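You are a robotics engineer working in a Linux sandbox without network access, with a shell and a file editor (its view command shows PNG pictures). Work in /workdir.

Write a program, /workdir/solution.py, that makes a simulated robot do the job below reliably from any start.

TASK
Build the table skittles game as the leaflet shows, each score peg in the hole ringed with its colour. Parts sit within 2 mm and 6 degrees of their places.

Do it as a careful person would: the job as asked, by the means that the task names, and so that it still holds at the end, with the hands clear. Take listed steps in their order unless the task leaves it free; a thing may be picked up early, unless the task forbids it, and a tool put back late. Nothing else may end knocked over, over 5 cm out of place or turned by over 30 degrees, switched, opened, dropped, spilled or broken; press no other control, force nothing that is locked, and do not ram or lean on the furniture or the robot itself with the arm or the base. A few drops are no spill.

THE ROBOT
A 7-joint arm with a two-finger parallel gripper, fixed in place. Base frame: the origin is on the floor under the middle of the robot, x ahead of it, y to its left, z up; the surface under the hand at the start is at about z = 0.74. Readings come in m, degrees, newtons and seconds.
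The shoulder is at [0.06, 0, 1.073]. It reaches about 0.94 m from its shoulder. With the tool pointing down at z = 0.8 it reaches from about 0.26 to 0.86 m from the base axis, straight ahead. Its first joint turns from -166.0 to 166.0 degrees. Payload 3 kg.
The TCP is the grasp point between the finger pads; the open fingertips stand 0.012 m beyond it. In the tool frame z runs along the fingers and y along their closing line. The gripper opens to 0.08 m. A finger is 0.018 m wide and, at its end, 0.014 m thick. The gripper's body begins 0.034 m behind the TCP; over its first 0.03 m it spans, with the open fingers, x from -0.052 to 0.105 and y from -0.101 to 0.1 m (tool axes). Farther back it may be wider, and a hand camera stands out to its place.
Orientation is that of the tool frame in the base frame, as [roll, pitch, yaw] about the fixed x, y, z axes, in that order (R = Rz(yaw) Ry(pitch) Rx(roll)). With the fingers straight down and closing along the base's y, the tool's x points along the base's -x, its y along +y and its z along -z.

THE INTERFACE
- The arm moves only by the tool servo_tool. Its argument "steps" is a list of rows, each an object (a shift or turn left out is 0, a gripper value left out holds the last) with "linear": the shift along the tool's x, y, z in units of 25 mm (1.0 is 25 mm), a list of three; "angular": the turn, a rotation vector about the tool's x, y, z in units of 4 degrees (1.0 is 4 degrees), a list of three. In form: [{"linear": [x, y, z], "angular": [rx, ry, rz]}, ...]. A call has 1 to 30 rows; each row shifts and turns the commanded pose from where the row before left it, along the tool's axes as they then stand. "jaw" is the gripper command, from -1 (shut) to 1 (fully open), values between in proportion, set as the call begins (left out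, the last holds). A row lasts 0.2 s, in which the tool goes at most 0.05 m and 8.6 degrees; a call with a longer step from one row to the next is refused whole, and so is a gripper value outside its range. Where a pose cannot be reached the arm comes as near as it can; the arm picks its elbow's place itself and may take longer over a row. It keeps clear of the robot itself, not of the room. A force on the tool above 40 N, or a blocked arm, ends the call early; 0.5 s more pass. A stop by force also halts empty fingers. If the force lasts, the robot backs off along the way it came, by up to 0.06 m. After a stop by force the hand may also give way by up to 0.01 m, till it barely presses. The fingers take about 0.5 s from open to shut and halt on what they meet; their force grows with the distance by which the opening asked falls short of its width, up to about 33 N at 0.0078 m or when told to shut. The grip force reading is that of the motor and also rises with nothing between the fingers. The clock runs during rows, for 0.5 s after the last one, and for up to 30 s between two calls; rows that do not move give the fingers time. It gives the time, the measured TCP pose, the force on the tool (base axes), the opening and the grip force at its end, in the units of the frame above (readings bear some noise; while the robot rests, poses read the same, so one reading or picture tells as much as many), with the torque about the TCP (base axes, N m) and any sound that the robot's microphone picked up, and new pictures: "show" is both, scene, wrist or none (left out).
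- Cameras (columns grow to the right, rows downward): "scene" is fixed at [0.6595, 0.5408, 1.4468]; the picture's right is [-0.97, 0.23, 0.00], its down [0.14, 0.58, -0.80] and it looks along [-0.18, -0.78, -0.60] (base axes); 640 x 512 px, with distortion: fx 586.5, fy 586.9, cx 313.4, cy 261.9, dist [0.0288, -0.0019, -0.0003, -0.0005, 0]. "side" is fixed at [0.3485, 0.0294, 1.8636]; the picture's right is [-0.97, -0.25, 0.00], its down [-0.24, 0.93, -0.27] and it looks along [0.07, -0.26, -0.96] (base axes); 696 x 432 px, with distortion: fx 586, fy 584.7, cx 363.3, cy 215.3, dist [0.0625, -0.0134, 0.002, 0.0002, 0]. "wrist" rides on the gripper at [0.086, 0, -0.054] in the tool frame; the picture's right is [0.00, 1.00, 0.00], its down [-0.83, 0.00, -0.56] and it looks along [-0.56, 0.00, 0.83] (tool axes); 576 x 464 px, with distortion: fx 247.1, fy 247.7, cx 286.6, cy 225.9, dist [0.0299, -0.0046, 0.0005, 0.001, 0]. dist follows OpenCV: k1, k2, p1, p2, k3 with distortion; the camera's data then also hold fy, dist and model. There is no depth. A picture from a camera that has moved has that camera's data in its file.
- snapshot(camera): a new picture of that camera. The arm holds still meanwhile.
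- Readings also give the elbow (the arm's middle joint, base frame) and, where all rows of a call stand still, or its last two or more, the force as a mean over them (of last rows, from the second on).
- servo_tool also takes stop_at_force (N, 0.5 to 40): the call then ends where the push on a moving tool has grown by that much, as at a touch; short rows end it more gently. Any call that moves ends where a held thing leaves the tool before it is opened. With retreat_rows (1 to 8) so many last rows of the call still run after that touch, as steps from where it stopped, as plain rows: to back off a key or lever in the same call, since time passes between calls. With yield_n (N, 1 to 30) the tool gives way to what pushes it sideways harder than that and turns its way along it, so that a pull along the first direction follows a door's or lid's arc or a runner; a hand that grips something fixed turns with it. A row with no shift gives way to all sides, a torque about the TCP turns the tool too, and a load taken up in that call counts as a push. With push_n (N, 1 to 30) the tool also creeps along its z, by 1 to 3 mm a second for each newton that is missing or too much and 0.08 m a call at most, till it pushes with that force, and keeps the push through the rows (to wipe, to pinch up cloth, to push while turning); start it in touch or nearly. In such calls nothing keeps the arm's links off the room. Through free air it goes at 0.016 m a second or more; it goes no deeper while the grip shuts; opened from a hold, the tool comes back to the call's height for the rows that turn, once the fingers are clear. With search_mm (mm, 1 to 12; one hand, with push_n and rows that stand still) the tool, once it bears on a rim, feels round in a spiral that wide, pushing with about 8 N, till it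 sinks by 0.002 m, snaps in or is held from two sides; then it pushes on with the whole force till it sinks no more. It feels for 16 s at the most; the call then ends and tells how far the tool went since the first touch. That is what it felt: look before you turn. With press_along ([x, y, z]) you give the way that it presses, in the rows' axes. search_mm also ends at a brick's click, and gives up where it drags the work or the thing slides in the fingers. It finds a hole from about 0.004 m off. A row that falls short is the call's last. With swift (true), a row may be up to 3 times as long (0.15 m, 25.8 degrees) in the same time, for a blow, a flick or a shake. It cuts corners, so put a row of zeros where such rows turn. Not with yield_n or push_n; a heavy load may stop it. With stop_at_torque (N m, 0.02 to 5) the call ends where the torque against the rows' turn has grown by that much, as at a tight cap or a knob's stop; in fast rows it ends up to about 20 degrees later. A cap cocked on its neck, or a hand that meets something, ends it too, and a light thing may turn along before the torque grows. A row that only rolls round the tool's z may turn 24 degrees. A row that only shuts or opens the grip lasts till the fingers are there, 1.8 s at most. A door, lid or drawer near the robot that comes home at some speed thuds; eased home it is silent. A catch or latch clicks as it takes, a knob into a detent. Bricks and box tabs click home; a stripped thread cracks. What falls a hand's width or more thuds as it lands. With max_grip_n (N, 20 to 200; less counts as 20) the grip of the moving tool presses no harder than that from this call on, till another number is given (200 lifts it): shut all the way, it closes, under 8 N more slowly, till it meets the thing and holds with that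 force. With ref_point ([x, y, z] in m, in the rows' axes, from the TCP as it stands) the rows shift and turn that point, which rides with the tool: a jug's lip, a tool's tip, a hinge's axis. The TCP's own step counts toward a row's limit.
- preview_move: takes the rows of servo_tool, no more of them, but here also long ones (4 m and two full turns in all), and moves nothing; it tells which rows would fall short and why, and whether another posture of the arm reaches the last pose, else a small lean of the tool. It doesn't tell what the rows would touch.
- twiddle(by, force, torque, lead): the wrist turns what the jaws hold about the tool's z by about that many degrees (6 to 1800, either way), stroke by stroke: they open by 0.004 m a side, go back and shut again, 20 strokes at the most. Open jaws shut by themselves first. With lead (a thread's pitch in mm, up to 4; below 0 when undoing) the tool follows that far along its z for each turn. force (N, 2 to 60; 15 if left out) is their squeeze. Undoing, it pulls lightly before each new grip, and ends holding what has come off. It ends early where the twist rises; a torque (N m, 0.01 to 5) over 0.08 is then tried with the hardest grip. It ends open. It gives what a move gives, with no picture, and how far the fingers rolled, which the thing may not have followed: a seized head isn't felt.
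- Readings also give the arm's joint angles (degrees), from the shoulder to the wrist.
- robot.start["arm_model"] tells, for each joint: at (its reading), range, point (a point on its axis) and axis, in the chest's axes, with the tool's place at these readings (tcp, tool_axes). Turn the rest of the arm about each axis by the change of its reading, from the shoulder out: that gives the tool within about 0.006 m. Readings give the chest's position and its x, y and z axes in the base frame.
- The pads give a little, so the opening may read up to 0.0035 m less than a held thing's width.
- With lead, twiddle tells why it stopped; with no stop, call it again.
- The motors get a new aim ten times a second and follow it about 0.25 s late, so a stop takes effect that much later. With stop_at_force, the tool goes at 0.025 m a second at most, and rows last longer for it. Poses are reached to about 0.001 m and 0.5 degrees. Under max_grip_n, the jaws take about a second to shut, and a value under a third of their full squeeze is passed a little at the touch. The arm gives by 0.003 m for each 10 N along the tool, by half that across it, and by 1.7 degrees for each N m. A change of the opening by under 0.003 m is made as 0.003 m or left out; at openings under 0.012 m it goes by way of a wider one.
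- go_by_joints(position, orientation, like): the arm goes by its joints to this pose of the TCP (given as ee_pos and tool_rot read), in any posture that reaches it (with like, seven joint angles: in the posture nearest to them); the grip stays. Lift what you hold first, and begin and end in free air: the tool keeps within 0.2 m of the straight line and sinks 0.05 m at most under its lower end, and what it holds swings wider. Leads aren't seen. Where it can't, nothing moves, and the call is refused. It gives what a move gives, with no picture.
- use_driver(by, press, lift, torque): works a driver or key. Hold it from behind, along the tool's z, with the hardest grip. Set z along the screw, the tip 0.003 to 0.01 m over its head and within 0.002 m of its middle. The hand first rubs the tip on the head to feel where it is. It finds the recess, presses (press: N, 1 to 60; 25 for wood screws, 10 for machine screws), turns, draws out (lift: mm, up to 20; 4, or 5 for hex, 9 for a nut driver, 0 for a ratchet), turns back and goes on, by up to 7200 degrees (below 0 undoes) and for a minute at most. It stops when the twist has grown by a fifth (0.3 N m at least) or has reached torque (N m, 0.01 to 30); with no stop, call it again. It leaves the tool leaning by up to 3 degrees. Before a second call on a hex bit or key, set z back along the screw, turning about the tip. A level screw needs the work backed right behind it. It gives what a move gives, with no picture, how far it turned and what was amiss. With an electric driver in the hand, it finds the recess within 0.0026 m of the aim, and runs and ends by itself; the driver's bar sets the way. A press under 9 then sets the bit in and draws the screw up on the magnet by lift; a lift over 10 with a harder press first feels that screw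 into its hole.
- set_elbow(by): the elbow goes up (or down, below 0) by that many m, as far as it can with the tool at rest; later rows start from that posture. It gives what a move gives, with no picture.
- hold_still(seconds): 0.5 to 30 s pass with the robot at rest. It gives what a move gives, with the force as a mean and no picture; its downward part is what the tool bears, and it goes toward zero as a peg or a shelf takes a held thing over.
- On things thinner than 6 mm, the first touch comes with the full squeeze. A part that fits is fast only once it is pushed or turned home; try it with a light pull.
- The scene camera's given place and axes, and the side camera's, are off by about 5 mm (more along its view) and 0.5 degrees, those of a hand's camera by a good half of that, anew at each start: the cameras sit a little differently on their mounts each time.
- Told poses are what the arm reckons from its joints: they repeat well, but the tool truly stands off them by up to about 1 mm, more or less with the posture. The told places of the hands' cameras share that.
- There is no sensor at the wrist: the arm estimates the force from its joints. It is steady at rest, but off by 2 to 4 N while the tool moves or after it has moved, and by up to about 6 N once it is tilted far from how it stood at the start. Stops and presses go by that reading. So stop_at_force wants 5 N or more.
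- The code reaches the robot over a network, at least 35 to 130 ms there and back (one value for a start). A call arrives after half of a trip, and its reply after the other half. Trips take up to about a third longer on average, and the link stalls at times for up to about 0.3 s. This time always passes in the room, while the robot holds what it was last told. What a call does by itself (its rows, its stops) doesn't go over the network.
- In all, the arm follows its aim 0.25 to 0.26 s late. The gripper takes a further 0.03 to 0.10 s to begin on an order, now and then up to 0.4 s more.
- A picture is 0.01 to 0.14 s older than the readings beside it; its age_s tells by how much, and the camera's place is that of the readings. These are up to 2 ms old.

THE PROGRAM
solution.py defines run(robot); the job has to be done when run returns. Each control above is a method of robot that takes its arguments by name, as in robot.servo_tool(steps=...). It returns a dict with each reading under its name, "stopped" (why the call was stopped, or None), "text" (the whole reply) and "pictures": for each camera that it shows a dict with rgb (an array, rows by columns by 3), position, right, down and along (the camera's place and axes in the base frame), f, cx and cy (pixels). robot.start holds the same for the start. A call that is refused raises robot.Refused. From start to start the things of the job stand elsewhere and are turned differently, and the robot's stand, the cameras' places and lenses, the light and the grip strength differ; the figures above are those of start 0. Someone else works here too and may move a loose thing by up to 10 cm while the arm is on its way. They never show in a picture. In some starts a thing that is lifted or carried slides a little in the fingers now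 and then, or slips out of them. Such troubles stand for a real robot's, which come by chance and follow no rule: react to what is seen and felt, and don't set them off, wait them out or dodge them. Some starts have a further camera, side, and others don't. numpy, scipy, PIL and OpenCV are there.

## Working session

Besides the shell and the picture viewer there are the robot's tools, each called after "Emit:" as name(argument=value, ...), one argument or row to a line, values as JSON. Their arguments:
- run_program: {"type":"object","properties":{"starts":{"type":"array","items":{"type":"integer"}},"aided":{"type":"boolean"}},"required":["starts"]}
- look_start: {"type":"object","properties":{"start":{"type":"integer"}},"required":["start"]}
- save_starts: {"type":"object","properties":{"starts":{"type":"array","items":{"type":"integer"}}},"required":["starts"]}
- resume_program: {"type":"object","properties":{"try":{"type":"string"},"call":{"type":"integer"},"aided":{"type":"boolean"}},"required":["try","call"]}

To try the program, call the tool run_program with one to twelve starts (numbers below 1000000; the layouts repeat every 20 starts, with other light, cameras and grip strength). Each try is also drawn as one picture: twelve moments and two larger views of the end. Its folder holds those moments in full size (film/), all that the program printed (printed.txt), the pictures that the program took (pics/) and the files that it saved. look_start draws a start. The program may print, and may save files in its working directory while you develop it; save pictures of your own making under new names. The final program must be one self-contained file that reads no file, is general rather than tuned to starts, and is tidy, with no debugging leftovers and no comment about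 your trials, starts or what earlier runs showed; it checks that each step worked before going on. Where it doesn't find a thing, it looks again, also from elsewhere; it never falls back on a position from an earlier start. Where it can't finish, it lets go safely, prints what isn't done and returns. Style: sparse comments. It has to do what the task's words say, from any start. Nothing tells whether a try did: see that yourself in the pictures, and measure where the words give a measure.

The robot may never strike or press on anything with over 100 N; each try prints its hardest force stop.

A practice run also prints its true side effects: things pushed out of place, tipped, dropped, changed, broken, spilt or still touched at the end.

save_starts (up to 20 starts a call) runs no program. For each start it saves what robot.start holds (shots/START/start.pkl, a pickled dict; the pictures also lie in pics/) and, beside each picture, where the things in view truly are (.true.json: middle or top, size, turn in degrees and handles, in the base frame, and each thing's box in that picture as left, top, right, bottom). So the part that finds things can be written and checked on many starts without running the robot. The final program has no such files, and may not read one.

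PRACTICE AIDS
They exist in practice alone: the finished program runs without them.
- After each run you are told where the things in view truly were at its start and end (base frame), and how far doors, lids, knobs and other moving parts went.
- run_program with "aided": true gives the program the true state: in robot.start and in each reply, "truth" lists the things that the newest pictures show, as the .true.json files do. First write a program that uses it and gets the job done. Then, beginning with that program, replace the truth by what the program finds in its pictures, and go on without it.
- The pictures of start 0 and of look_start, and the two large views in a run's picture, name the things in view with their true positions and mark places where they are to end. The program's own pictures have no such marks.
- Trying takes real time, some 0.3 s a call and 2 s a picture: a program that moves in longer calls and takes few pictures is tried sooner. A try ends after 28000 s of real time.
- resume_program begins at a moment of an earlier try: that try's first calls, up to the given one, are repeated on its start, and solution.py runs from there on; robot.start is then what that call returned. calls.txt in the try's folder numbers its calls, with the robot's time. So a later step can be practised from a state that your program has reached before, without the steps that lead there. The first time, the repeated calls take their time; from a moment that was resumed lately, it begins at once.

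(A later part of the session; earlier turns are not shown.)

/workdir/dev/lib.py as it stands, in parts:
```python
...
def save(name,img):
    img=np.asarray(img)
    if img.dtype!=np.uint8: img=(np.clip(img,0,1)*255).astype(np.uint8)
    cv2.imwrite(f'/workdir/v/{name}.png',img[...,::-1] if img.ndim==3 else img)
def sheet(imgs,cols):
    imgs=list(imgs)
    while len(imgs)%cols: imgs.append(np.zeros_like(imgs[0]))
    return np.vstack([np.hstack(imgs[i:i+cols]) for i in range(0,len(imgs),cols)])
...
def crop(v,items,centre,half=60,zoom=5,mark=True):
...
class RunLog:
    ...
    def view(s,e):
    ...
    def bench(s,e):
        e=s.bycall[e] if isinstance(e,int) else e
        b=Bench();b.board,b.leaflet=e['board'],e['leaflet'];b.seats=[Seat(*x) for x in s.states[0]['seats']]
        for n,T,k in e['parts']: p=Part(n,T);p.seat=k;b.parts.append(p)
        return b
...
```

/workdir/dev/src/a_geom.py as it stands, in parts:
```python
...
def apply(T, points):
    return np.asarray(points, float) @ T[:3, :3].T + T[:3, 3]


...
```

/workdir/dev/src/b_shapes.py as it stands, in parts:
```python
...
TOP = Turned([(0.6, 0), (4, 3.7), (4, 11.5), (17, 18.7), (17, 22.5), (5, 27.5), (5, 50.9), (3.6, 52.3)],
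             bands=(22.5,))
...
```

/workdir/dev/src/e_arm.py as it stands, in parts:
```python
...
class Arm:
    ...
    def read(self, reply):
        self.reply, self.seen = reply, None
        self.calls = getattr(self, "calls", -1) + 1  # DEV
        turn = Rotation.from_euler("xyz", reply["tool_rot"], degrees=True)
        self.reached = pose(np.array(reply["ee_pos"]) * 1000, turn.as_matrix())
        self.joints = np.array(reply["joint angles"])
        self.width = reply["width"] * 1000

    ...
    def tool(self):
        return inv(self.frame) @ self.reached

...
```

```bash
cd /workdir/dev/src; cat g_job.py
```

```text
# ---------------------------------------------------------------- looking

TABLE_HEIGHT = 740
WHOLE_BENCH = (-520, -225), (560, 240)


class Lookout:
    """Keeps the picture of the bench true."""

    def __init__(self, robot):
        self.robot, self.arm, self.bench = robot, Arm(robot), Bench()
        self.held = self.hold = None  # the part in the hand and its pose in the tool frame
        self.span = self.slant = 0  # its width between the pads; how far the hand has leant with it
        self.surveys = 0
        self.arm.job = self  # DEV

    def clear(self, poses):
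        return self.bench.air_is_clear(poses, self.held, self.hold)

    def look(self, sights):
        """Takes a picture for each (target, yaw, tilt, distance) from the nearest pose in reach."""
        arm, views = self.arm, []
        for target, yaw, tilt, distance in sights:
            target = np.array(target, float)
            off = wrap(arm.outward(target) - yaw)
            ways = sorted(itertools.product((0, 0.3, 0.6, 1), (0, 10, 20, 30, -10, -25), (0, 30, 70)),
                          key=lambda w: abs(w[0] * off) * 0.3 + abs(w[1]) + w[2] / 3)
            poses = [arm.sight(target, yaw + a * off, tilt + b, distance + c) for a, b, c in ways]
            for T, reached in zip(poses, arm.solve(poses)[1]):
                if reached and norm(T[:2, 3] - arm.shoulder[:2]) > 300 and self.clear([T]):
                    arm.travel(T, self.clear, None if self.held else 80, look=True)
                    views.append(arm.view())
                    break
        return views

    def spot_from_above(self, distance):
        """The board's pose in a picture of where it is thought to be, or None."""
        middle = apply(self.bench.board, BOARD.middle)
        for view in self.look([(middle, 90, 20, distance)]):
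            T, score = spot_board(view, middle, distance / 2, BOARD_TOP, distance / 170)
            print("   spot", twist(T)[[0, 1, 5]], score)  # DEV
            if score > 0.75:
                return T
        return None

    def find_board(self):
        """Sets the bench frame by the board, as the fixed cameras or else the hand's camera see it."""
        arm = self.arm
        found = [spot_board(View(picture, told_camera(picture)), X * 300, 750, TABLE_HEIGHT + BOARD_TOP, 4)
                 for name, picture in self.robot.start["pictures"].items() if name != "wrist"]
        guesses = [(T, 280) for T, score in sorted(found, key=lambda f: -f[1]) if score > 0.8]
        guesses += [(spin(Z, turn) @ shift(520, 0, TABLE_HEIGHT) @ spin(Z, -90), 480)
                    for turn in (0, 35, 70, -35, -70)]
        for arm.frame, distance in guesses:
            T = self.spot_from_above(distance)
            if T is not None:
                arm.frame = arm.frame @ T
                return
        raise Trouble("the board was not found")

    def calibrate(self, views, spread, reaches):
        """Corrects the bench frame and the camera's mount so that all views agree on the board."""
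        sigma = np.array([5, 5, 5, 0.1, 0.1, 2, 3, 3, 6, 0.5, 0.5, 0.5]) * spread
        x, met, count = fit(BOARD, views, lambda x, v: inv(v.camera @ motion(x[6:])) @ motion(x[:6]), sigma, reaches)
        print("   cal", x, met @ count / count.sum())  # DEV
        if met @ count < 0.5 * max(count.sum(), 500):
            raise Trouble("the board's marks were not seen clearly")
        frame, mount = motion(x[:6]), motion(x[6:])
        self.arm.frame, self.arm.mount = self.arm.frame @ frame, self.arm.mount @ mount
        return [view.corrected(frame, mount) for view in views]

    def survey(self):
        """Pictures of the whole bench, each time from somewhat other places."""
        aside = (0, 1, -1)[self.surveys % 3]
        self.surveys += 1
        row = np.array([-430, -310, -170, 0, 170, 290, 400, 490]) + 30 * aside
        return self.look([((x, -90, 20), 90 + 35 * aside, 20, 300) for x in row] +
                         [((x, 90, 20), 90 + 35 * aside, 25, 280) for x in row[::-1]])

    def get_bearings(self):
        """Finds the board, the leaflet and the parts."""
        arm, bench = self.arm, self.bench
        self.find_board()
        sights = (0, 12, 210), (-75, 25, 190), (-30, 45, 190), (20, 28, 160), (75, 40, 200), (125, 22, 210)
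        close = self.look([(BOARD.middle, 90 + yaw, tilt, distance) for yaw, tilt, distance in sights])
        close = self.calibrate(close, 1, (8, 5, 3, 1.5, 1.5))
        bench.seats = list_seats(read_rings(close))
        views = self.calibrate(close + self.survey(), 0.4, (3, 2, 1.5, 1.5))[len(close):]
        arm.lighting = read_lighting(views, bench.board)
        for view in views:
            view.lighting = arm.lighting
        bench.leaflet = spot_leaflet(views)
        self.update(views, *WHOLE_BENCH)

    def update(self, views, low, high):
        """Checks the loose parts that the views show between low and high, and seeks the missing ones."""
        bench = self.bench
        for part in bench.loose():
            if not over(part.middle, low, high) or len(part.covers(views, bench.parts)) < 2:
                continue
            found = Part(part.name, part.pose)
            found.converge(views, [p for p in bench.parts if p is not part], bench.board)
            found.settle()
            if found.quality < 0.3:
                print("   gone", part.name, part.middle, found.quality)  # DEV
                bench.parts.remove(part)
            elif part.apart(found.pose) > 3:
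                print("   shifted", part.name, part.middle, found.middle, part.apart(found.pose), found.quality)  # DEV
                bench.parts[bench.parts.index(part)] = found
                found.refine(found.best_views(views, 7), bench.parts)
        if bench.missing():
            n = len(bench.parts)  # DEV
            bench.parts += detect(views, bench.missing(), low, high, bench, bench.parts)
            print("   found", [(p.name, p.middle.round(), round(p.tilt), round(p.quality, 2)) for p in bench.parts[n:] if n or p.tilt > 2 or p.quality < 0.45], dict(bench.missing()))  # DEV

    def inspect(self, part):
        """Looks at a loose part from three sides, to know exactly how it lies or where it has gone."""
        bench, middle = self.bench, part.middle
        views = self.look([(middle, self.arm.outward(middle) + yaw, 38, 190) for yaw in (-65, 55, 175)])
        before = part.pose  # DEV
        part.converge(views, bench.parts, bench.board)
        if part.quality < 0.3:
            print("   lost", part.name, middle, part.quality)  # DEV
            bench.parts.remove(part)
        else:
            part.refine(views, bench.parts)
            print("   inspect %s %s t%.1f q%.2f moved %.1f sure %.2f" % (part.name, part.middle.round(), part.tilt, part.quality, part.apart(before), getattr(part, "sure", 0)))  # DEV
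        self.update(views, middle[:2] - 140, middle[:2] + 140)
        for other in bench.loose():
            other.inspected |= norm(other.middle - middle) < 25

    def track_board(self, views, looseness=1):
        """Follows the board, which lies loose. Returns False if its marks are not where they should show."""
        bench, shapes = self.bench, [(p.shape, p.pose) for p in self.bench.parts]

        def moved(x):
            return bench.board @ shift(*x[:2]) @ spin(Z, x[2])

        x, met, count = fit(BOARD, views, lambda x, v: v.inverse @ moved(x), np.array([1, 1, 0.4]) * looseness,
                            (3 * looseness, 3, 2, 1.5), [v.clear_of(v.eye - Z * 2000, shapes) for v in views])
        seen = met @ count > max(0.5 * count.sum(), 10)
        NOTE.append("b(%.1f %.1f %.1f|%.2f %d)" % (*x, met @ count / max(count.sum(), 1), count.sum()))  # DEV
        if seen:
            bench.move_board(moved(x))
        return seen or count.sum() < 20

    def audit(self):
        """Looks at the game from all sides; parts that are not in their seats count as loose again."""
        bench = self.bench
        middle = apply(bench.board, BOARD.middle)
        views = self.look([(middle, self.arm.outward(middle) + yaw, 32, 240) for yaw in (-70, 10, 90, 175)])
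        if not self.track_board(views, 3):
            T = self.spot_from_above(320)
            if T is None:
                raise Trouble("the board was not found again")
            bench.move_board(T)
            self.track_board(views, 3)
        for part in bench.parts:
            if part.seat is not None and not part.is_there(views, bench.parts):
                print(f"The {part.name} is out of its place.")
                part.seat, part.inspected = None, False
        self.update(views, middle[:2] - 200, middle[:2] + 200)
        print("   audit", *NOTE)  # DEV
        NOTE.clear()  # DEV


# ---------------------------------------------------------------- the job

class Job(Lookout):
    def aim_at(self, move):
        """Checks from above that the part and its neighbours are as thought; returns the tool's goal."""
        arm, bench, part = self.arm, self.bench, move.part
        arm.travel(move.start.tool, self.clear, 80, look=True, above=45)
        view, found = arm.view(), Part(part.name, part.pose)
        quality = found.refit([view], (2, 2, 0, 0, 0, 2), (4, 3, 2, 1.5), [p for p in bench.parts if p is not part])
        NOTE.append("aim(%.1f q%.2f)" % (part.apart(found.pose), quality))  # DEV
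        doubted = [p for p in bench.loose() if norm(p.middle - part.middle) < 200
                   and max(p.covers([view], bench.parts), default=1) < 0.17]
        if quality < 0.15 or part.apart(found.pose) > 3:
            doubted.insert(0, part)
        for other in doubted:
            if other.doubts < 2:
                other.doubts += 1
                print("   doubt", other.name, other.middle, other.covers([view], bench.parts), *NOTE)  # DEV
                self.inspect(other)
                return None
        return found.pose @ inv(part.pose) @ move.start.tool if part not in doubted else move.start.tool

    def take(self, move, tool):
        arm, part = self.arm, move.part
        arm.follow([shift(z=arm.goal[2, 3] - tool[2, 3]) @ tool], move.start.opening, rest=2)
        if not arm.move(shift(z=8) @ tool, 5, stop_at_force=10):
            arm.move(tool, 2, stop_at_force=10)
        NOTE.append("t%s" % twist(inv(tool) @ arm.tool)[:3].round(1))  # DEV
        if not arm.near(tool):
            part.failed.append(tool)
            raise Trouble(f"the way to the {part.name} was blocked")
        arm.follow([], 0, rest=3)
        NOTE.append("w%.1f" % arm.width)  # DEV
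        if not -3.5 < arm.width - move.grip.width < 1.5:
            part.failed.append(tool)
            self.let_go(move.start.opening)
            raise Trouble(f"the fingers did not close squarely on the {part.name}")
        miss = twist(inv(arm.tool) @ tool) * [1, 0, 1, 0, 1, 0]
        self.held, self.hold = part, motion(miss) @ inv(move.grip.pose)
        self.span, self.slant = move.grip.width, abs(tool[2, 0])

    def let_go(self, opening):
        """Opens the fingers and rises clear of what they held."""
        arm = self.arm
        arm.follow([], opening, rest=2)
        self.held = None
        arm.move(shift(z=55) @ arm.goal, 15, look=True)

    @property
    def is_holding(self):
        return self.held is not None and self.arm.width > self.span - 4

    def fit_held(self, start, sigma, reaches):
        """How well the held part fits the picture near the hold start, and its hold after the fit."""
        arm, part = self.arm, Part(self.held.name, self.arm.tool @ start)
        part.refit([arm.view()], sigma, reaches, axes=arm.tool)
        return (part.quality + part.met) / 2, inv(arm.tool) @ part.pose

    def find_held(self, margin):
        """The hold, and another one if the picture shows by this margin that the part has slid."""
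        if not self.is_holding:
            raise Trouble(f"the {self.held.name} slipped from the fingers")
        quality, hold = self.fit_held(self.hold, (0.6, 0.3, 0.5, 0, 0.7, 0), (3, 2, 1.5))
        # Between the pads it can slide downward and turn.
        self.slant = max(self.slant, abs(self.arm.tool[2, 0]))
        sigma = (0.7 + 5 * self.slant, 0.3, 6, 0, 8, 0)
        starts = [spin(Y, turn) for turn in (0, 10, -10, 22, -22)]
        starts += [shift(depth * self.slant * side, 0, depth) for depth in (6, 12, 17)
                   for side in ((0, 1, -1) if self.slant > 0.3 else (0,))]
        better, slid = max((self.fit_held(start @ self.hold, sigma, (14, 9, 5, 3, 2, 1.5))
                            for start in starts[:1 if quality > 0.7 else None]), key=lambda f: f[0])
        has_slid = better > max(quality + margin, 0.45)
        NOTE.append("%s(%.1f %.1f %.1f q%.2f/%.2f)" % ("SLID" if has_slid else "h", *twist((slid if has_slid else hold) @ inv(self.hold))[[0, 2, 4]], quality, better))  # DEV
        return hold, slid if has_slid else None

    def measure_hold(self):
        """Looks at the held part against the plain mat, where it shows best."""
        spot = Planner(self.arm, self.bench, self.held).bare_spot()
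        self.look([(spot, self.arm.outward(spot), 34, 240)])
        NOTE.append("MAT")  # DEV
        slid = self.find_held(0.08)[1]
        if slid is not None:
            before, self.hold = Part(self.held.name, self.hold), slid
            if before.apart(slid) > 6 and before.shape not in (PEG, TOP):
                raise Trouble(f"the {self.held.name} slid in the fingers and has to be taken anew")

    def carry(self, targets, above):
        """Brings the held part to this height above the best of the targets; returns the stance and hold there."""
        arm = self.arm
        for measured in (False, True):
            end = Planner(arm, self.bench, self.held).leave(self.hold, self.span, targets)
            if end.tool is None:
                raise Trouble(f"there is no room to leave the {self.held.name} as it is held")
            arm.travel(end.tool, self.clear, look=True, above=above)
            hold, slid = self.find_held(0.15)
            if slid is None or measured:
                return end, hold
            self.measure_hold()

    def lower(self, home, hold, depth):
        """Lines the held part up just over its seat and lowers it till it bears. Returns what is left to go."""
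        arm, foot = self.arm, apply(hold, self.held.shape.hulls[0])
        brink = shift(z=depth + 2) @ home
        # The arm comes to rest anywhere within half a millimetre of its aim, so it comes till it stands well.
        for n in range(8):
            aside = pose(bearing(137 * n) + Z * 3.5) @ about(home[:3, 3], spin(Z, 1.2 * (-1) ** n))
            stopped = arm.follow([aside @ brink, brink], stop_at_force=8)
            miss = norm((apply(arm.tool, foot) - apply(home, foot))[:, :2], axis=1).max()
            NOTE.append("%.1f" % miss)  # DEV
            if stopped or miss < 0.3 + 0.04 * n:
                break
        arm.move(shift(z=-7) @ home, 2, rest=0, stop_at_force=8)
        NOTE.append("end%s F%.0f" % ((arm.tool[:3, 3] - home[:3, 3]).round(1), arm.force[2]))  # DEV
        if arm.tool[2, 3] > home[2, 3] + 1.5 and depth > 5 and self.is_holding:
            arm.follow([], rest=3, search_mm=2, **arm.pressing(12))
            NOTE.append("SEARCH%s" % (arm.tool[:3, 3] - home[:3, 3]).round(1))  # DEV
        return arm.tool[2, 3] - home[2, 3]

    def insert(self, seat, nudge):
        """Puts the held part into the seat, aiming off by nudge along the pads. Returns whether it went in."""
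        arm, bench, part = self.arm, self.bench, self.held
        end, hold = self.carry([(0, bench.board @ seat.pose)], seat.depth + 20)
        place = inv(bench.board) @ end.part_pose
        if not self.track_board([arm.view()]) and not self.track_board([arm.view()], 4):
            raise Trouble("the board is not where it was")
        entry = shift(z=seat.depth + 7) @ bench.board @ place @ inv(hold)
        path = [shift(z=arm.goal[2, 3] - entry[2, 3]) @ entry]
        if arm.follow(path + arm.line(path[0], entry, 5), look=True, stop_at_force=10):
            raise Trouble(f"something is in the way of the {seat.name}")
        self.track_board([arm.view()])
        left = self.lower(bench.board @ place @ inv(hold) @ shift(nudge), hold, seat.depth)
        if left > min(seat.depth / 2, 4) or not self.is_holding:
            return False
        arm.follow([arm.tool], rest=0)
        part.pose, part.seat = bench.board @ place, next((k for k, s in enumerate(bench.seats) if s is seat), None)
        self.let_go(end.opening)
        if not self.track_board([arm.view()]) and not self.track_board([arm.view()], 4) \
                or not part.is_there([arm.view()], bench.parts):
            self.audit()
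        return True

    def set_down(self, targets):
        """Leaves the held part at one of these free places, to be taken anew."""
        arm, part = self.arm, self.held
        end, hold = self.carry(targets, 20)
        home = end.part_pose @ inv(hold)
        if not arm.move(shift(z=6) @ home, 5, stop_at_force=8):
            arm.move(shift(z=-7) @ home, 1.5, rest=0, stop_at_force=6)
        NOTE.append("down%.1f F%.0f" % (arm.tool[2, 3] - home[2, 3], arm.force[2]))  # DEV
        if arm.tool[2, 3] > home[2, 3] + 20 or not self.is_holding:
            raise Trouble(f"the {part.name} could not be set down")
        arm.follow([arm.tool], rest=0)
        part.pose = shift(z=home[2, 3] - arm.tool[2, 3]) @ arm.tool @ hold
        part.inspected, part.quality, part.doubts, part.failed = False, 0, 0, []
        part.settle()
        self.let_go(end.opening)

    def drag(self, move, tool):
        """Presses lightly on a part that cannot be gripped where it lies, and slides it clear."""
        arm, part = self.arm, move.part
        way = move.targets[0][1] @ inv(part.pose)
        arm.follow([shift(z=arm.goal[2, 3] - tool[2, 3]) @ tool], 0, rest=3)
        if not arm.move(shift(z=5) @ tool, 5, stop_at_force=10):
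            arm.move(shift(z=-12) @ tool, 1.5, rest=0, stop_at_force=6)
        NOTE.append("DRAG%s touch%.1f F%s" % (way[:2, 3].round(), arm.tool[2, 3] - tool[2, 3] + 3, arm.force.round()))  # DEV
        if arm.tool[2, 3] < tool[2, 3] + 4:
            arm.follow([arm.goal] * 4 + arm.line(arm.goal, way @ arm.goal, 3), **arm.pressing(6))
            NOTE.append("F%s" % arm.force.round())  # DEV
            part.pose = way @ part.pose
        arm.move(shift(z=55) @ arm.goal, 15)
        self.inspect(part)

    def choose(self, seat):
        """The next move toward filling the seat: strays on the board first, making room last."""
        bench = self.bench
        mine = [p for p in bench.loose() if p.name == bench.seats[seat].name]
        near = [p for p in bench.loose() if any(p.gap(other) < 45 for other in mine if other is not p)]
        for parts in (list(filter(bench.on_board, bench.loose())), mine, near):
            move = best_move(self.arm, bench, parts, bench.seats[seat])
            unsure = [p for p in ([move.part] if move else parts) if not p.inspected and (not move or p.is_tricky)]
            if unsure:
                return self.inspect(unsure[0])
            if move:
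                return move
        for part in mine:
            move = Planner(self.arm, bench, part).drag()
            if move:
                return move
        raise Trouble(f"no {bench.seats[seat].name} can be taken")

    def step(self, seat):
        """Looks at what needs looking at, then moves one part."""
        for _ in range(8):
            move = self.choose(seat)
            tool = self.aim_at(move) if move else None
            if tool is not None:
                break
        else:
            raise Trouble("the parts could not be made out")
        if move.grip is None:
            return self.drag(move, tool)
        NOTE.insert(0, "%d %.0fs %s %s p%d L%d" % (seat, self.arm.reply["time"], move.part.name, move.part.middle.round(), move.grip.pitch, norm(lean_and_yaw(tool)[0])))  # DEV
        self.take(move, tool)
        if move.seat is None:
            return self.set_down(move.targets)
        for nudge in (0, 0, 0.8, -0.8):
            if self.insert(move.seat, nudge):
                return
            self.measure_hold()
        raise Trouble(f"the {move.part.name} would not go in")

    def free_hand(self):
        """Sets down what the hand still holds, or notes that it is lost."""
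        arm, part = self.arm, self.held
        for _ in range(3):
            if not self.is_holding:
                break
            planner = Planner(arm, self.bench, part)
            as_held = pose((0, 0, 0), (arm.tool @ self.hold)[:3, :3])
            targets = [(cost + extra, T) for extra, turns in next_rests(Part(part.name, as_held)) + [(60, [as_held])]
                       for cost, T in planner.free_places(turns)]
            try:
                self.set_down(targets)
            except Trouble as trouble:
                print(f"Trouble: {trouble}.")
        if self.held:
            self.bench.parts.remove(part)
            if self.is_holding:
                arm.move(shift(z=MAT_TOP + 12 - arm.goal[2, 3]) @ arm.goal, 3, stop_at_force=6)
            self.let_go(min(arm.width + 10, 80))

    def open_seats(self):
        return [k for k in range(len(self.bench.seats)) if all(p.seat != k for p in self.bench.parts)]

    def build(self):
        """Fills the seats in order until an audit finds them all filled or no try is left."""
        bench, tries, audited, sought = self.bench, Counter(), False, 0
        while True:
            seats = [k for k in self.open_seats() if tries[k] < 8]
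            if any(bench.seats[k].name == "post" for k in self.open_seats()):
                seats = [k for k in seats if not bench.seats[k].name.endswith("rail")]
            if self.arm.reply["time"] > 3500: return  # DEV
            if not seats and audited:
                return
            try:
                sought = sought + 1 if bench.missing() else 0
                if 0 < sought <= 3:
                    self.update(self.survey(), *WHOLE_BENCH)
                elif not audited and (not seats or audited is None):
                    audited = True
                    self.audit()
                else:
                    tries[seats[0]] += 1
                    audited = False
                    self.step(seats[0])
            except (Trouble, self.robot.Refused) as trouble:
                print(f"Trouble: {trouble}.")
                self.free_hand()
                audited = None
                for part in bench.loose():
                    part.inspected = False
            finally:  # DEV
                print(*NOTE)  # DEV
                NOTE.clear()  # DEV
                dump_state(self)  # DEV
```

```bash
cd /workdir; cat dev/lib.py dev/x_restore.py dev/x_resume.py dev/show.py; ls runs | tail -15; ls runs/029_start43 | head; python3 dev/show.py 029_start40 029_start43 | cut -c1-260
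```

```text
import glob,pickle,json,sys,time
for f in sorted(glob.glob('/workdir/dev/src/[a-y]_*.py')): exec(compile(open(f).read(),f,'exec'))
np.set_printoptions(suppress=True,precision=2,linewidth=180)
def load_survey(n):
    d=pickle.load(open(f'/workdir/surv/{n}.pkl','rb'))
    d['views']=[View(*v) for v in d['views']]
    L=read_lighting(d['views'],np.eye(4))
    for v in d['views']: v.lighting=L
    return d
def save(name,img):
    img=np.asarray(img)
    if img.dtype!=np.uint8: img=(np.clip(img,0,1)*255).astype(np.uint8)
    cv2.imwrite(f'/workdir/v/{name}.png',img[...,::-1] if img.ndim==3 else img)
def sheet(imgs,cols):
    imgs=list(imgs)
    while len(imgs)%cols: imgs.append(np.zeros_like(imgs[0]))
    return np.vstack([np.hstack(imgs[i:i+cols]) for i in range(0,len(imgs),cols)])
KIND={'corner post':'post','long rail':'long rail','short rail':'short rail','small skittle':'skittle','king skittle':'king'}
def truth(n,frame):
    out=[]
    for f in sorted(glob.glob(f'/workdir/shots/{n%20}/pics/*.true.json')):
        for t in json.load(open(f))['things']:
            if t['name'] not in KIND: continue
            c=apply(inv(frame),np.array(t['centre'])*1000)
            if any(norm(c-o['c'])<2 for o in out): continue
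            out.append(dict(kind=KIND[t['name']],c=c,yaw=t['yaw']-heading(frame[:3,0]),tilt=t['tilt']))
    return out
def crop(v,items,centre,half=60,zoom=5,mark=True):
    c=v.pixels(np.array(centre,float));M=np.array([[zoom,0,(half-c[0])*zoom],[0,zoom,(half-c[1])*zoom]],float)
    im=cv2.warpAffine((v.rgb*255).astype(np.uint8),M,(2*half*zoom,)*2,flags=cv2.INTER_CUBIC)
    if mark:
      for S,T in items:
        p,a,r=S.outline(apply(inv(T),v.eye))
        for u,k in zip(v.pixels(apply(T,p))@M[:,:2].T+M[:,2],r):
            if abs(u).max()<5000: cv2.circle(im,(int(u[0]*8),int(u[1]*8)),10,(0,255,0) if k else (0,255,255),-1,cv2.LINE_AA,3)
    return im
def recal(d):
    vs=d['views']
    x,met,count=fit(BOARD,vs,lambda x,v:inv(v.camera@motion(x[6:]))@motion(x[:6]),[1,1,.5,.05,.05,1,1,1,1,.3,.3,.5],(3,2,1.5,1.5))
    B,M=motion(x[:6]),motion(x[6:]);d['frame']=d['frame']@B;d['mount']=d['mount']@M
    d['views']=[v.corrected(B,M) for v in vs]
    return d
class RunLog:
    def __init__(s,run):
        s.dir=glob.glob(f'/workdir/runs/{run}*' if '_' not in run else f'/workdir/runs/{run}')[0];d=pickle.load(open(s.dir+'/log.pkl','rb'));s.log,s.states,s.start=d['log'],d['states'],d['start']
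        s.files=sorted(glob.glob(s.dir+'/pics/*_wrist.png'),key=lambda f:int(f.split('/')[-1].split('_')[0]))
        s.bycall={e['call']:e for e in s.log}
    def view(s,e):
        e=s.bycall[e] if isinstance(e,int) else e
        import os
        ix=s.dir+'/index.pkl';rd=lambda f:np.ascontiguousarray(cv2.imread(f)[...,::-1])
        if not hasattr(s,'index'):
            if not os.path.exists(ix): pickle.dump({zlib.crc32(rd(f).tobytes()):f for f in s.files},open(ix,'wb'))
            s.index=pickle.load(open(ix,'rb'))
        rgb=rd(s.index[e['key']])
        tool=inv(e['frame'])@e['reached'];return View(dict(e['meta'],rgb=rgb),tool@e['mount'],tool,e['width'],e['lighting'])
    def bench(s,e):
        e=s.bycall[e] if isinstance(e,int) else e
        b=Bench();b.board,b.leaflet=e['board'],e['leaflet'];b.seats=[Seat(*x) for x in s.states[0]['seats']]
        for n,T,k in e['parts']: p=Part(n,T);p.seat=k;b.parts.append(p)
        return b
    def arm(s):
        a=Arm.__new__(Arm);a.chain=Chain(s.start);a.frame=s.states[-1]['frame'];a.mount=s.states[-1]['mount'];return a
def restore(robot, run, call):
    import pickle, glob
    d = pickle.load(open(f'/workdir/runs/{run}/log.pkl', 'rb'))
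    e = [e for e in d['log'] if e['call'] <= call][-1]
    for k, v in d['start'].items(): robot.start.setdefault(k, v)
    job = Job(robot); arm, b = job.arm, job.bench
    arm.frame, arm.mount, arm.lighting = e['frame'], e['mount'], e['lighting']
    b.board, b.leaflet = e['board'], e['leaflet']; b.seats = [Seat(*x) for x in d['states'][0]['seats']]
    for n, T, k in e['parts']:
        p = Part(n, T); p.seat = k; p.quality = 0.7; b.parts.append(p)
    job.surveys = 1
    return job
def st(arm):
    return '%s F%s w%.1f %s' % (arm.tool[:3, 3].round(1), arm.force.round(1), arm.width, (arm.reply['stopped'] or '')[:60])
exec(open('/workdir/dev/x_restore.py').read())
def run(robot):
    r, c, last = open('/workdir/dev/resume.txt').read().split()
    job = restore(robot, r, int(c))
    job.open_seats = lambda f=job.open_seats: [k for k in f() if k <= int(last)]
    job.build()
    print("-" * 1100, "time", job.arm.reply["time"], job.open_seats())
import sys,re,glob
# compact view of a run's prints: ordinary tokens are dropped
F=float
for r in sys.argv[1:]:
    for d in sorted(glob.glob(f'/workdir/runs/{r}*')):
        print('==',d.split('/')[-1]);prev=[]
        for l in open(d+'/printed.txt'):
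            l=l.rstrip().replace('-'*1100,'')
            if not l: continue
            l=re.sub(r'np\.float\d+\(([^)]*)\)',lambda m:m.group(1)[:4],l).replace('array','')
            l=re.sub(r' b\(([-\d.]+) ([-\d.]+) ([-\d.]+)\|([\d.]+) (\d+)\)',lambda m:m.group(0) if max(abs(F(m.group(1))),abs(F(m.group(2))))>1.2 or F(m.group(4))<.6 and int(m.group(5))>19 else '',l)
            l=re.sub(r' h\(([-\d.]+) ([-\d.]+) ([-\d.]+) q([\d.]+)/([\d.]+)\)',lambda m:m.group(0) if max(abs(F(m.group(k))) for k in (1,2,3))>1.1 or F(m.group(4))<.2 else '',l)
            l=re.sub(r' [a-z][a-z]\(([\d.]+) q([\d.]+) m([\d.]+)\)',lambda m:m.group(0) if F(m.group(1))>2.6 or F(m.group(3))<.45 else '',l)
            l=re.sub(r' aim\(([\d.]+) q([\d.]+)\)',lambda m:m.group(0) if F(m.group(1))>1.8 or F(m.group(2))<.3 else '',l)
            l=re.sub(r' t\[([-\d. ]+)\]',lambda m:m.group(0) if max(abs(F(x)) for x in m.group(1).split())>1.5 else '',l)
            l=re.sub(r' RESYNC\[([-\d. ]+)\]',lambda m:m.group(0) if max(abs(F(x)) for x in m.group(1).split())>6 else '',l)
            l=re.sub(r'( \d\.\d)+ +end\[([-\d. ]+)\]',lambda m:'' if abs(F(m.group(2).split()[2]))<1.3 else m.group(1)+' end[%s]'%m.group(2),l)
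            l=re.sub(r' w[\d.]+','',l);l=re.sub(r' F-?\d+','',l);l=re.sub(r' +',' ',l);l=l.replace(' sure 0.00','').replace('. ',' ').replace('.]',']').replace('[ ','[')
            l=l.replace(' [stopped in row 3: it sank and bears again, or is held from t]','').replace('; the commanded pose is now the measured one','')
            if re.fullmatch(r'\d+ \d+s [a-z ]+\[[-\d ]+\] p0 L\d ?',l): continue
            m=re.fullmatch(r' inspect [a-z ]+\[[-\d ]+\] t[\d.]+ q([\d.]+) moved ([\d.]+)( sure ([\d.]+))?',l)
            if m and F(m.group(1))>.4 and F(m.group(2))<1.5 and (not m.group(4) or F(m.group(4))>.3): continue
            if l.startswith((' spot',' found [] {}',' cal')) or l.strip()=='audit': continue
            if l in prev[-2:]: continue
            prev.append(l);print(l[:300])
026_start29
027_start29
028_start29
029_start31
029_start33
029_start40
029_start41
029_start42
029_start43
029_start44
029_start45
029_start47
029_start48
029_start49
029_start50
calls.txt
film
film.png
log.pkl
pics
printed.txt
solution.py
== 029_start40
Stopped: the board's marks were not seen clearly.
Not in place: post, post, post, post, long rail, long rail, short rail, short rail, king, skittle, skittle, skittle, skittle, skittle, skittle, skittle, skittle, blue peg, red peg, top
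 time 73.4 ['post', 'post', 'post', 'post', 'long rail', 'long rail', 'short rail', 'short rail', 'king', 'skittle', 'skittle', 'skittle', 'skittle', 'skittle', 'skittle', 'skittle', 'skittle', 'blue peg', 'red peg', 'top']
== 029_start43
 found [('skittle', ([359., 183., 9]), 94, 0.67)] {}
 TRAVEL stopped in row 30: the held thing left the tool [38.17 -2.69 -7.18 -0.16 0.15 -23.36] [92.4 27.9 -45.4 121.6 30.1 41.9 48.8] [43.75 20 0 122.47 -0.08 37.61 88.77]
Trouble: stopped in row 30: the held thing left the tool.
1 177s post [-321 56 33] p0 L0 [stopped in row 30: the held thing left the tool; the command]
 found [('post', ([68., 79., 51]), 0, 0.65)] {}
1 305s post [68 79 51] p0 L0 0.4 end[-0.1 0.3 9.1] SEARCH[-3 -4.5 0.1] b(-0.7 -0.1 0.1|0.12 125) b(-2.9 -3.5 -0.3|0.87 128)
 TRAVEL stopped in row 5: the held thing left the tool [0.42 -0.05 -3.43 0.31 -0 0.16] [41.8 6.9 11.2 138.6 -2.9 34.7 -4.3] [53.21 6.9 0 138.49 -0.01 34.72 -6.64]
Trouble: stopped in row 5: the held thing left the tool.
8 619s king [170 -10 46] p0 L0 [stopped in row 5: the held thing left the tool; the commande]
 found [('king', ([45., 1., 64]), 0, 0.82)] {}
Trouble: there is no room to leave the skittle as it is held.
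16 1037s skittle [359 183 9] p90 L3
 found [('skittle', ([360., 182., 9]), 94, 0.69)] {}
Trouble: there is no room to leave the skittle as it is held.
16 1192s skittle [360 183 9] p90 L3
 found [('skittle', ([360., 184., 9]), 94, 0.67)] {}
Trouble: there is no room to leave the skittle as it is held.
16 1344s skittle [359 184 9] p90 L3
 found [('skittle', ([359., 183., 9]), 94, 0.7)] {}
Trouble: there is no room to leave the skittle as it is held.
16 1497s skittle [360 184 9] p90 L3
 found [('skittle', ([360., 185., 9]), 94, 0.68)] {}
Trouble: there is no room to leave the skittle as it is held.
16 1655s skittle [360 184 9] p90 L3
 found [('skittle', ([360., 185., 9]), 94, 0.68)] {}
Trouble: there is no room to leave the skittle as it is held.
16 1809s skittle [359 185 9] p90 L3
 found [('skittle', ([359., 186., 9]), 94, 0.71)] {}
Trouble: there is no room to leave the skittle as it is held.
16 1966s skittle [360 187 9] p90 L3
 found [('skittle', ([360., 186., 9]), 94, 0.69)] {}
Trouble: there is no room to leave the skittle as it is held.
16 2122s skittle [360 186 9] p90 L3
 found [('skittle', ([360., 188., 9]), 94, 0.72)] {}
18 2281s red peg [190 60 39] p0 L0 0.4 end[-0 0.7 9.7] SEARCH[-0.2 0.3 -3 ]
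 posture [3 4 4 0 0 -1] [26 27 -15 114 10 40 73] [11 25 0 116 -0 39 80] [12 25 -1 116 0 39 80]
Not in place: skittle
 time 2388.0 ['skittle']
```

```bash
cd /workdir; grep -n "^16 " runs/029_start43/printed.txt | head -3 | cut -c1-300; cat dev/t_stuck.py; cat dev/t_calls.py; cat dev/t_pic.py; cat dev/t_raw.py; python3 dev/t_calls.py 029_start43 1030 1075 | cut -c1-200
```

```text
45:16 1037s skittle [359. 183.   9.] p90 L3 aim(0.5 q0.71) t[ 0.5 -0.1  1. ] w13.7
55:16 1192s skittle [360. 183.   9.] p90 L3 aim(0.2 q0.72) t[ 0.8 -0.1  1.1] w13.7
65:16 1344s skittle [359. 184.   9.] p90 L3 aim(0.1 q0.70) t[1.  0.  0.9] w13.7
exec(open('/workdir/dev/lib.py').read())
def desc(st): 
    l,y=lean_and_yaw(st.tool);return 'L%d o%d c%.0f'%(norm(l),st.opening,st.cost)
for r in sys.argv[1:]:
    r,_,c=r.partition(':');R=RunLog(r);arm=R.arm();b=R.bench(int(c)) if c else R.bench(R.log[-1])
    for k,seat in enumerate(b.seats):
        if any(p.seat==k for p in b.parts): continue
        mine=[p for p in b.loose() if p.name==seat.name];t=time.time()
        m=best_move(arm,b,mine,seat)
        print(r,k,seat.name,[(p.middle.round(),round(p.tilt)) for p in mine],m and ('p%d'%m.grip.pitch,m.grip.pose[:3,3].round(),desc(m.start),desc(best_move.end),round(m.cost)),'%.0fs'%(time.time()-t))
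        break
exec(open('/workdir/dev/lib.py').read())
R=RunLog(sys.argv[1]);a,b=int(sys.argv[2]),int(sys.argv[3])
T={int(l.split()[0]):l.split()[1] for l in open(R.dir+'/calls.txt') if l[0].isdigit()}
print(' | '.join('%d %ss %s %s%s'%(e['call'],T.get(e['call'],'?').split('.')[0],e['who'][1][:6],(inv(e['frame'])@e['reached'])[:3,3].round().astype(int).tolist(),'H' if e['held'] is not None else '') for e in R.log if a<=float(T.get(e['call'],0))<=b).replace(', ',','))
exec(open('/workdir/dev/lib.py').read())
# args: run:call,call,...   held part drawn at its hold
ims=[]
for a in sys.argv[1:]:
    r,calls=a.split(':');R=RunLog(r)
    for c in map(int,calls.split(',')):
        e=R.bycall[c];v=R.view(e);T=v.tool@e['hold'];S=KINDS[e['parts'][e['held']][0]].shape
        big=e['parts'][e['held']][0].endswith('rail')
        im=crop(v,[(S,T)],apply(T,S.middle),*( (180,1) if big else (60,3)));cv2.putText(im,r[-2:]+':'+str(c),(3,15),0,.5,(255,255,0));ims.append(im)
save('a',sheet(ims,4))
exec(open('/workdir/dev/lib.py').read())
# args: run:call,call [zoom centre x,y,z half]; draws loose+seated parts
r,calls=sys.argv[1].split(':');R=RunLog(r);c0=np.array(list(map(float,sys.argv[2].split(','))));half=int(sys.argv[3]);z=int(sys.argv[4]);mark=len(sys.argv)>5
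ims=[]
for c in map(int,calls.split(',')):
    e=R.bycall[c];v=R.view(e);b=R.bench(e)
    im=crop(v,[(p.shape,p.pose) for p in b.parts if norm(p.middle-c0)<60],c0,half,z,mark);cv2.putText(im,str(c),(3,15),0,.5,(255,255,0));ims.append(im)
save('a',sheet(ims,3))
529 1037s step [359,206,128] | 540 1073s survey [-430,-120,228]
```

```bash
cd /workdir; python3 dev/show.py 029_start45 029_start31 | cut -c1-300; cat runs/029_start40/printed.txt | cut -c1-200; cat runs/029_start40/calls.txt | cut -c1-150 | head -40
```

```text
== 029_start45
 found [('top', ([274., 96., 27]), 49, 0.39)] {}
1 173s post [-315 69 33] p0 L0 b(-0.5 -0.3 0.1|0.59 110)
 shifted long rail [-269.97 -107.34 26.13] [-270.75 -111.47 23 ] 5.442692162887015 0.7498083885474606
2 223s post [-244 18 33] p0 L0 0.9 end[-0.4 0.7 9.8] SEARCH[-0.1 0.2 0.5]
3 286s post [-440 26 24] p12 L12 0.3 end[0.9 0.5 9.2] SEARCH[0.8 -0.2 0.2]
4 322s long rail [-270 -150 26] p0 L0 SLID(0.0 2.4 2.5 q0.41/0.66) MAT SLID(0.0 2.4 2.6 q0.42/0.66) b(1.5 -1.0 -0.1|1.00 245)
 doubt long rail [-270.82 -111.75 23 ] [0.36] aim(4.1 q0.61)
 inspect long rail [-270 -108 27] t0.0 q0.62 moved 5.5
5 395s long rail [-270 -108 27] p0 L0 aim(4.1 q0.61) SLID(0.4 4.7 3.7 q0.45/0.67) MAT SLID(0.4 5.0 3.9 q0.42/0.65)
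7 471s short rail [-270 -66 27] p0 L0 SLID(0.4 4.3 3.5 q0.55/0.71) MAT
 TRAVEL stopped in row 5: the held thing left the tool [141.67 77.37 -3.77 0.06 -0.09 19.74] [28.6 -1.9 9.8 148.4 0.5 33.4 -77.2] [54.96 9.94 0 132.42 -0.19 37.64 -79.84]
Trouble: stopped in row 5: the held thing left the tool.
14 748s skittle [194 -105 40] p0 L0 [stopped in row 5: the held thing left the tool; the commande]
 found [('skittle', ([195., -106., 40]), 0, 0.73)] {}
The top is out of its place.
 gone top [-66.19 0.28 42.15] 0.08332133958492763
 found [('top', ([-50., -11., 41]), 113, 0.51)] {}
 audit 19 1049s top [274 96 27] p25 L23 h(-0.1 -0.0 -0.0 q0.07/0.37) 0.3 end[-1.9 1.7 7.5] SEARCH[-4.6 1.8 -19.5] to(0.2 q0.04 m0.07) sk(0.8 q0.20 m0.29) sk(1.1 q0.12 m0.22) to(1.3 q0.07 m0.14)
 inspect top [-50 -11 40] t118.2 q0.51 moved 3.5
 lost top [-53.88 -35.66 40.25] 0.12298397644249406
 found [('top', ([-48., -12., 41]), 113, 0.47)] {}
aim(0.6 q0.43) DRAG[-4 -25] touch0.6 F[-0 2 0] F[1 -2 6]
19 1220s top [-48 -12 41] p90 L22 SLID(-3.0 1.4 5.4 q0.52/0.81) MAT SLID(-2.1 0.7 5.8 q0.41/0.77) down-0.6
 inspect top [358 -64 27] t49.0 q0.52 moved 2.0
19 1293s top [358 -64 27] p0 L48
 audit sk(1.1 q0.22 m0.30) sk(1.1 q0.22 m0.33)
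The game is built.
 time 1342.4 []
== 029_start31
Trouble: the post slid in the fingers and has to be taken anew.
1 206s post [-171 25 33] p0 L0 SLID(-0.1 17.1 0.0 q0.39/0.61) MAT SLID(-0.4 17.8 -0.2 q0.28/0.60) down-0.1
 shifted short rail [-270.16 -66.16 26.09] [-269.95 -66.5 23 ] 3.1343348383608656 0.5148938460828845
Trouble: something is in the way of the post.
Trouble: the post could not be set down.
1 296s post [-337 48 33] p0 L0 SLID(-0.9 18.5 -3.6 q0.26/0.56) MAT SLID(-1.0 18.5 -3.6 q0.29/0.58) [stopped in row 8: the held thing left the tool; the commande] down50.4
 shifted short rail [-269.84 -66.53 23 ] [-270.21 -66.12 26.21] 3.2621400734344634 0.7763674503733227
 found [('post', ([-221., 48., 20]), 90, 0.76)] {}
 inspect post [-221 48 20] t90.0 q0.83 moved 0.4 sure 0.15
3 577s post [-221 48 20] p90 L0 down-0.2
3 637s post [260 -80 20] p45 L44 down0.2
Trouble: the short rail slid in the fingers and has to be taken anew.
6 816s short rail [-270 -66 26] p0 L0 SLID(0.2 14.2 0.5 q0.14/0.83) MAT SLID(0.1 14.6 0.3 q0.06/0.84) down0.3
17 1313s blue peg [330 60 39] p0 L0 0.4 end[-0.9 0.6 9.5] SEARCH[0.3 -0.5 -3 ]
The game is built.
 time 1463.5 []
   spot [ 2.47 -9.06  1.  ] 1.0620687
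   cal [ 1.99  2.57  0.43  0.07  0.03 -0.34  2.27  0.08  6.   -0.38 -0.56 -0.05] 0.5793116476610809
   cal [-0.02 -0.01 -0.01 -0.   -0.01  0.15 -0.23 -0.02  0.    0.    0.07 -0.13] 0.34285246489670573
Stopped: the board's marks were not seen clearly.
Not in place: post, post, post, post, long rail, long rail, short rail, short rail, king, skittle, skittle, skittle, skittle, skittle, skittle, skittle, skittle, blue peg, red peg, top
--------------------------------------------------------------------------------------------------------------------------------------------------------------------------------------------------------
1 3.2 s servo_tool
2 4.4 s servo_tool
3 6.7 s servo_tool
4 7.9 s servo_tool
5 11.1 s servo_tool
6 12.3 s servo_tool
7 14.5 s servo_tool
8 15.7 s servo_tool
9 18.1 s servo_tool
10 19.3 s servo_tool
11 21.7 s servo_tool
12 22.9 s servo_tool
13 25.4 s servo_tool
14 26.5 s servo_tool
15 31.1 s servo_tool
16 32.3 s servo_tool
17 33.7 s servo_tool
18 34.9 s servo_tool
19 36.5 s servo_tool
20 37.7 s servo_tool
21 39.3 s servo_tool
22 40.5 s servo_tool
23 42.1 s servo_tool
24 43.5 s go_by_joints
25 44.6 s servo_tool
26 46.0 s servo_tool
27 47.2 s servo_tool
28 48.6 s servo_tool
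29 49.8 s servo_tool
30 51.0 s servo_tool
31 52.2 s servo_tool
32 53.8 s servo_tool
33 55.0 s servo_tool
34 56.2 s servo_tool
35 57.3 s servo_tool
36 58.8 s servo_tool
37 59.9 s servo_tool
38 61.3 s servo_tool
39 62.5 s servo_tool
40 64.1 s servo_tool
```

```bash
cd /workdir; python3 dev/t_calls.py 029_start45 1000 1345; grep -n "top" runs/029_start45/printed.txt | cut -c1-400
```

```text
513 1001s step [190,60,126] | 521 1015s find_h [-78,-56,165]H | 522 1019s step [-78,-55,87]H | 527 1027s step [-78,-55,125] | 529 1031s inspec [234,86,147] | 531 1037s inspec [303,66,147] | 534 1043s inspec [285,135,147] | 537 1049s step [275,110,129] | 545 1066s find_h [-66,0,158]H | 546 1071s step [-66,0,80]H | 559 1092s step [-70,2,97] | 562 1099s audit [-32,-22,167] | 564 1103s audit [17,-35,167] | 566 1107s audit [38,10,167] | 568 1111s audit [-7,39,167] | 570 1127s inspec [-65,-27,138] | 572 1133s inspec [-28,-16,137] | 574 1138s inspec [-56,11,138] | 577 1172s step [-51,-11,123] | 585 1193s inspec [-69,-52,137] | 588 1199s inspec [-32,-41,136] | 590 1205s inspec [-61,-14,137] | 594 1219s step [-62,-3,130] | 602 1237s find_h [356,-78,149]H | 604 1242s measur [333,-116,148]H | 608 1250s find_h [358,-65,154]H | 617 1272s inspec [318,-66,147] | 619 1278s inspec [380,-100,147] | 622 1284s inspec [379,-29,146] | 625 1292s step [343,-64,129] | 633 1309s find_h [-65,0,157]H | 634 1313s step [-66,-1,79]H | 641 1323s step [-66,0,116] | 644 1329s audit [-31,-22,167] | 646 1333s audit [17,-35,167] | 648 1337s audit [37,10,167] | 650 1342s audit [-7,38,167]
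4:   found [('top', array([274.,  96.,  27.]), 49, np.float64(0.39))] {}
11:2 223s post [-244.   18.   33.] p0 L0 aim(0.4 q0.84) t[ 0.2 -0.2  0.3] w21.8 h(-0.4 -0.4 0.3 q0.69/0.69) b(0.2 0.4 -0.0|0.99 191) b(-0.5 -0.3 -0.1|0.80 127) 0.9 1.0 1.0 0.8 0.7 1.0 0.8 0.9  end[-0.4  0.7  9.8] F4 [stopped in row 3: it sank and bears again, or is held from t] SEARCH[-0.1  0.2  0.5] b(0.2 0.0 0.0|0.96 157) po(0.4 q0.49 m0.82)
13:3 286s post [-440.   26.   24.] p12 L12 aim(0.2 q0.84) t[0.3 0.2 0.6] w21.8 h(-0.4 -0.1 0.0 q0.88/0.82) b(-1.1 0.1 -0.1|0.86 275) b(-0.0 0.3 -0.1|0.73 187) 0.3  end[0.9 0.5 9.2] F5 [stopped in row 3: it sank and bears again, or is held from t] SEARCH[ 0.8 -0.2  0.2] b(-0.1 0.0 0.2|0.89 222) po(1.0 q0.66 m0.83)
26:   TRAVEL stopped in row 5: the held thing left the tool; the commanded pose is now the measured one [141.67  77.37  -3.77   0.06  -0.09  19.74] [ 28.6  -1.9   9.8 148.4   0.5  33.4 -77.2] [ 54.96   9.94   0.   132.42  -0.19  37.64 -79.84]
27:Trouble: stopped in row 5: the held thing left the tool; the commanded pose is now the measured one.
28:14 748s skittle [ 194. -105.   40.] p0 L0 aim(1.2 q0.71) t[-0.1 -0.3 -0.5] w13.9 [stopped in row 5: the held thing left the tool; the commande]
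38:   inspect top [274.  96.  27.] t49.0 q0.47 moved 0.4 sure 0.00
39:The top is out of its place.
40:   gone top [-66.19   0.28  42.15] 0.08332133958492763
41:   found [('top', array([-50., -11.,  41.]), 113, np.float64(0.51))] {}
42:   audit 19 1049s top [274.  96.  27.] p25 L23 aim(0.5 q0.37) t[0.8 0.3 0. ] w9.2 h(-0.1 -0.0 -0.0 q0.07/0.37) b(0.8 -0.0 -0.1|0.87 101) b(-0.6 0.0 0.0|0.79 99) 1.2 1.1 1.0 1.1 0.8 0.8 1.4 0.3  end[-1.9  1.7  7.5] F2 [stopped in row 3: it sank and bears again, or is held from t] SEARCH[ -4.6   1.8 -19.5] b(0.3 -0.0 -0.0|1.00 72) to(0.2 q0.04 m0.07) b(-0.3 -0.1 0.0|0.98 292) lo(1.3 q0.59 m0.84) 
44:   inspect top [-50. -11.  40.] t118.2 q0.51 moved 3.5 sure 0.00
45:   lost top [-53.88 -35.66  40.25] 0.12298397644249406
46:   found [('top', array([-48., -12.,  41.]), 113, np.float64(0.47))] {}
48:19 1220s top [-48. -12.  41.] p90 L22 aim(0.7 q0.53) t[-0.1 -0.1 -0.7] w8.6 SLID(-3.0 1.4 5.4 q0.52/0.81) MAT SLID(-2.1 0.7 5.8 q0.41/0.77) h(-0.0 0.1 0.0 q0.83/0.81)  down-0.6 F-1
49:   inspect top [358. -64.  27.] t49.0 q0.52 moved 2.0 sure 0.00
50:19 1293s top [358. -64.  27.] p0 L48 aim(0.6 q0.42) t[0.6 0.2 0. ] w9.2 h(-0.0 -0.0 0.0 q0.76/0.79) b(0.5 -0.2 0.0|0.98 105) b(-0.4 0.0 -0.0|0.99 81) 0.4 0.4 0.2  end[ 0.3 -0.   0. ] F1 b(0.2 0.2 -0.0|0.99 87) to(0.3 q0.63 m0.74)
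```

```bash
cd /workdir; cat > dev/t_a.py <<'E'
exec(open('/workdir/dev/lib.py').read())
R=RunLog('029_start45');ims=[]
for c in (529,531,534,537):
    e=R.bycall[c];v=R.view(e);b=R.bench(537);p=[p for p in b.parts if p.name=='top'][0]
    ims.append(crop(v,[(p.shape,p.pose)],p.middle,60,3))
for c in (545,546):
    e=R.bycall[c];v=R.view(e);T=v.tool@e['hold'];ims.append(crop(v,[(TOP,T)],apply(T,TOP.middle),60,3))
for c in (559,564):
    e=R.bycall[c];v=R.view(e);ims.append(crop(v,[],[-40,0,40],90,2))
save('a',sheet(ims,4))
E
python3 dev/t_a.py
```

```text
(no output)
```

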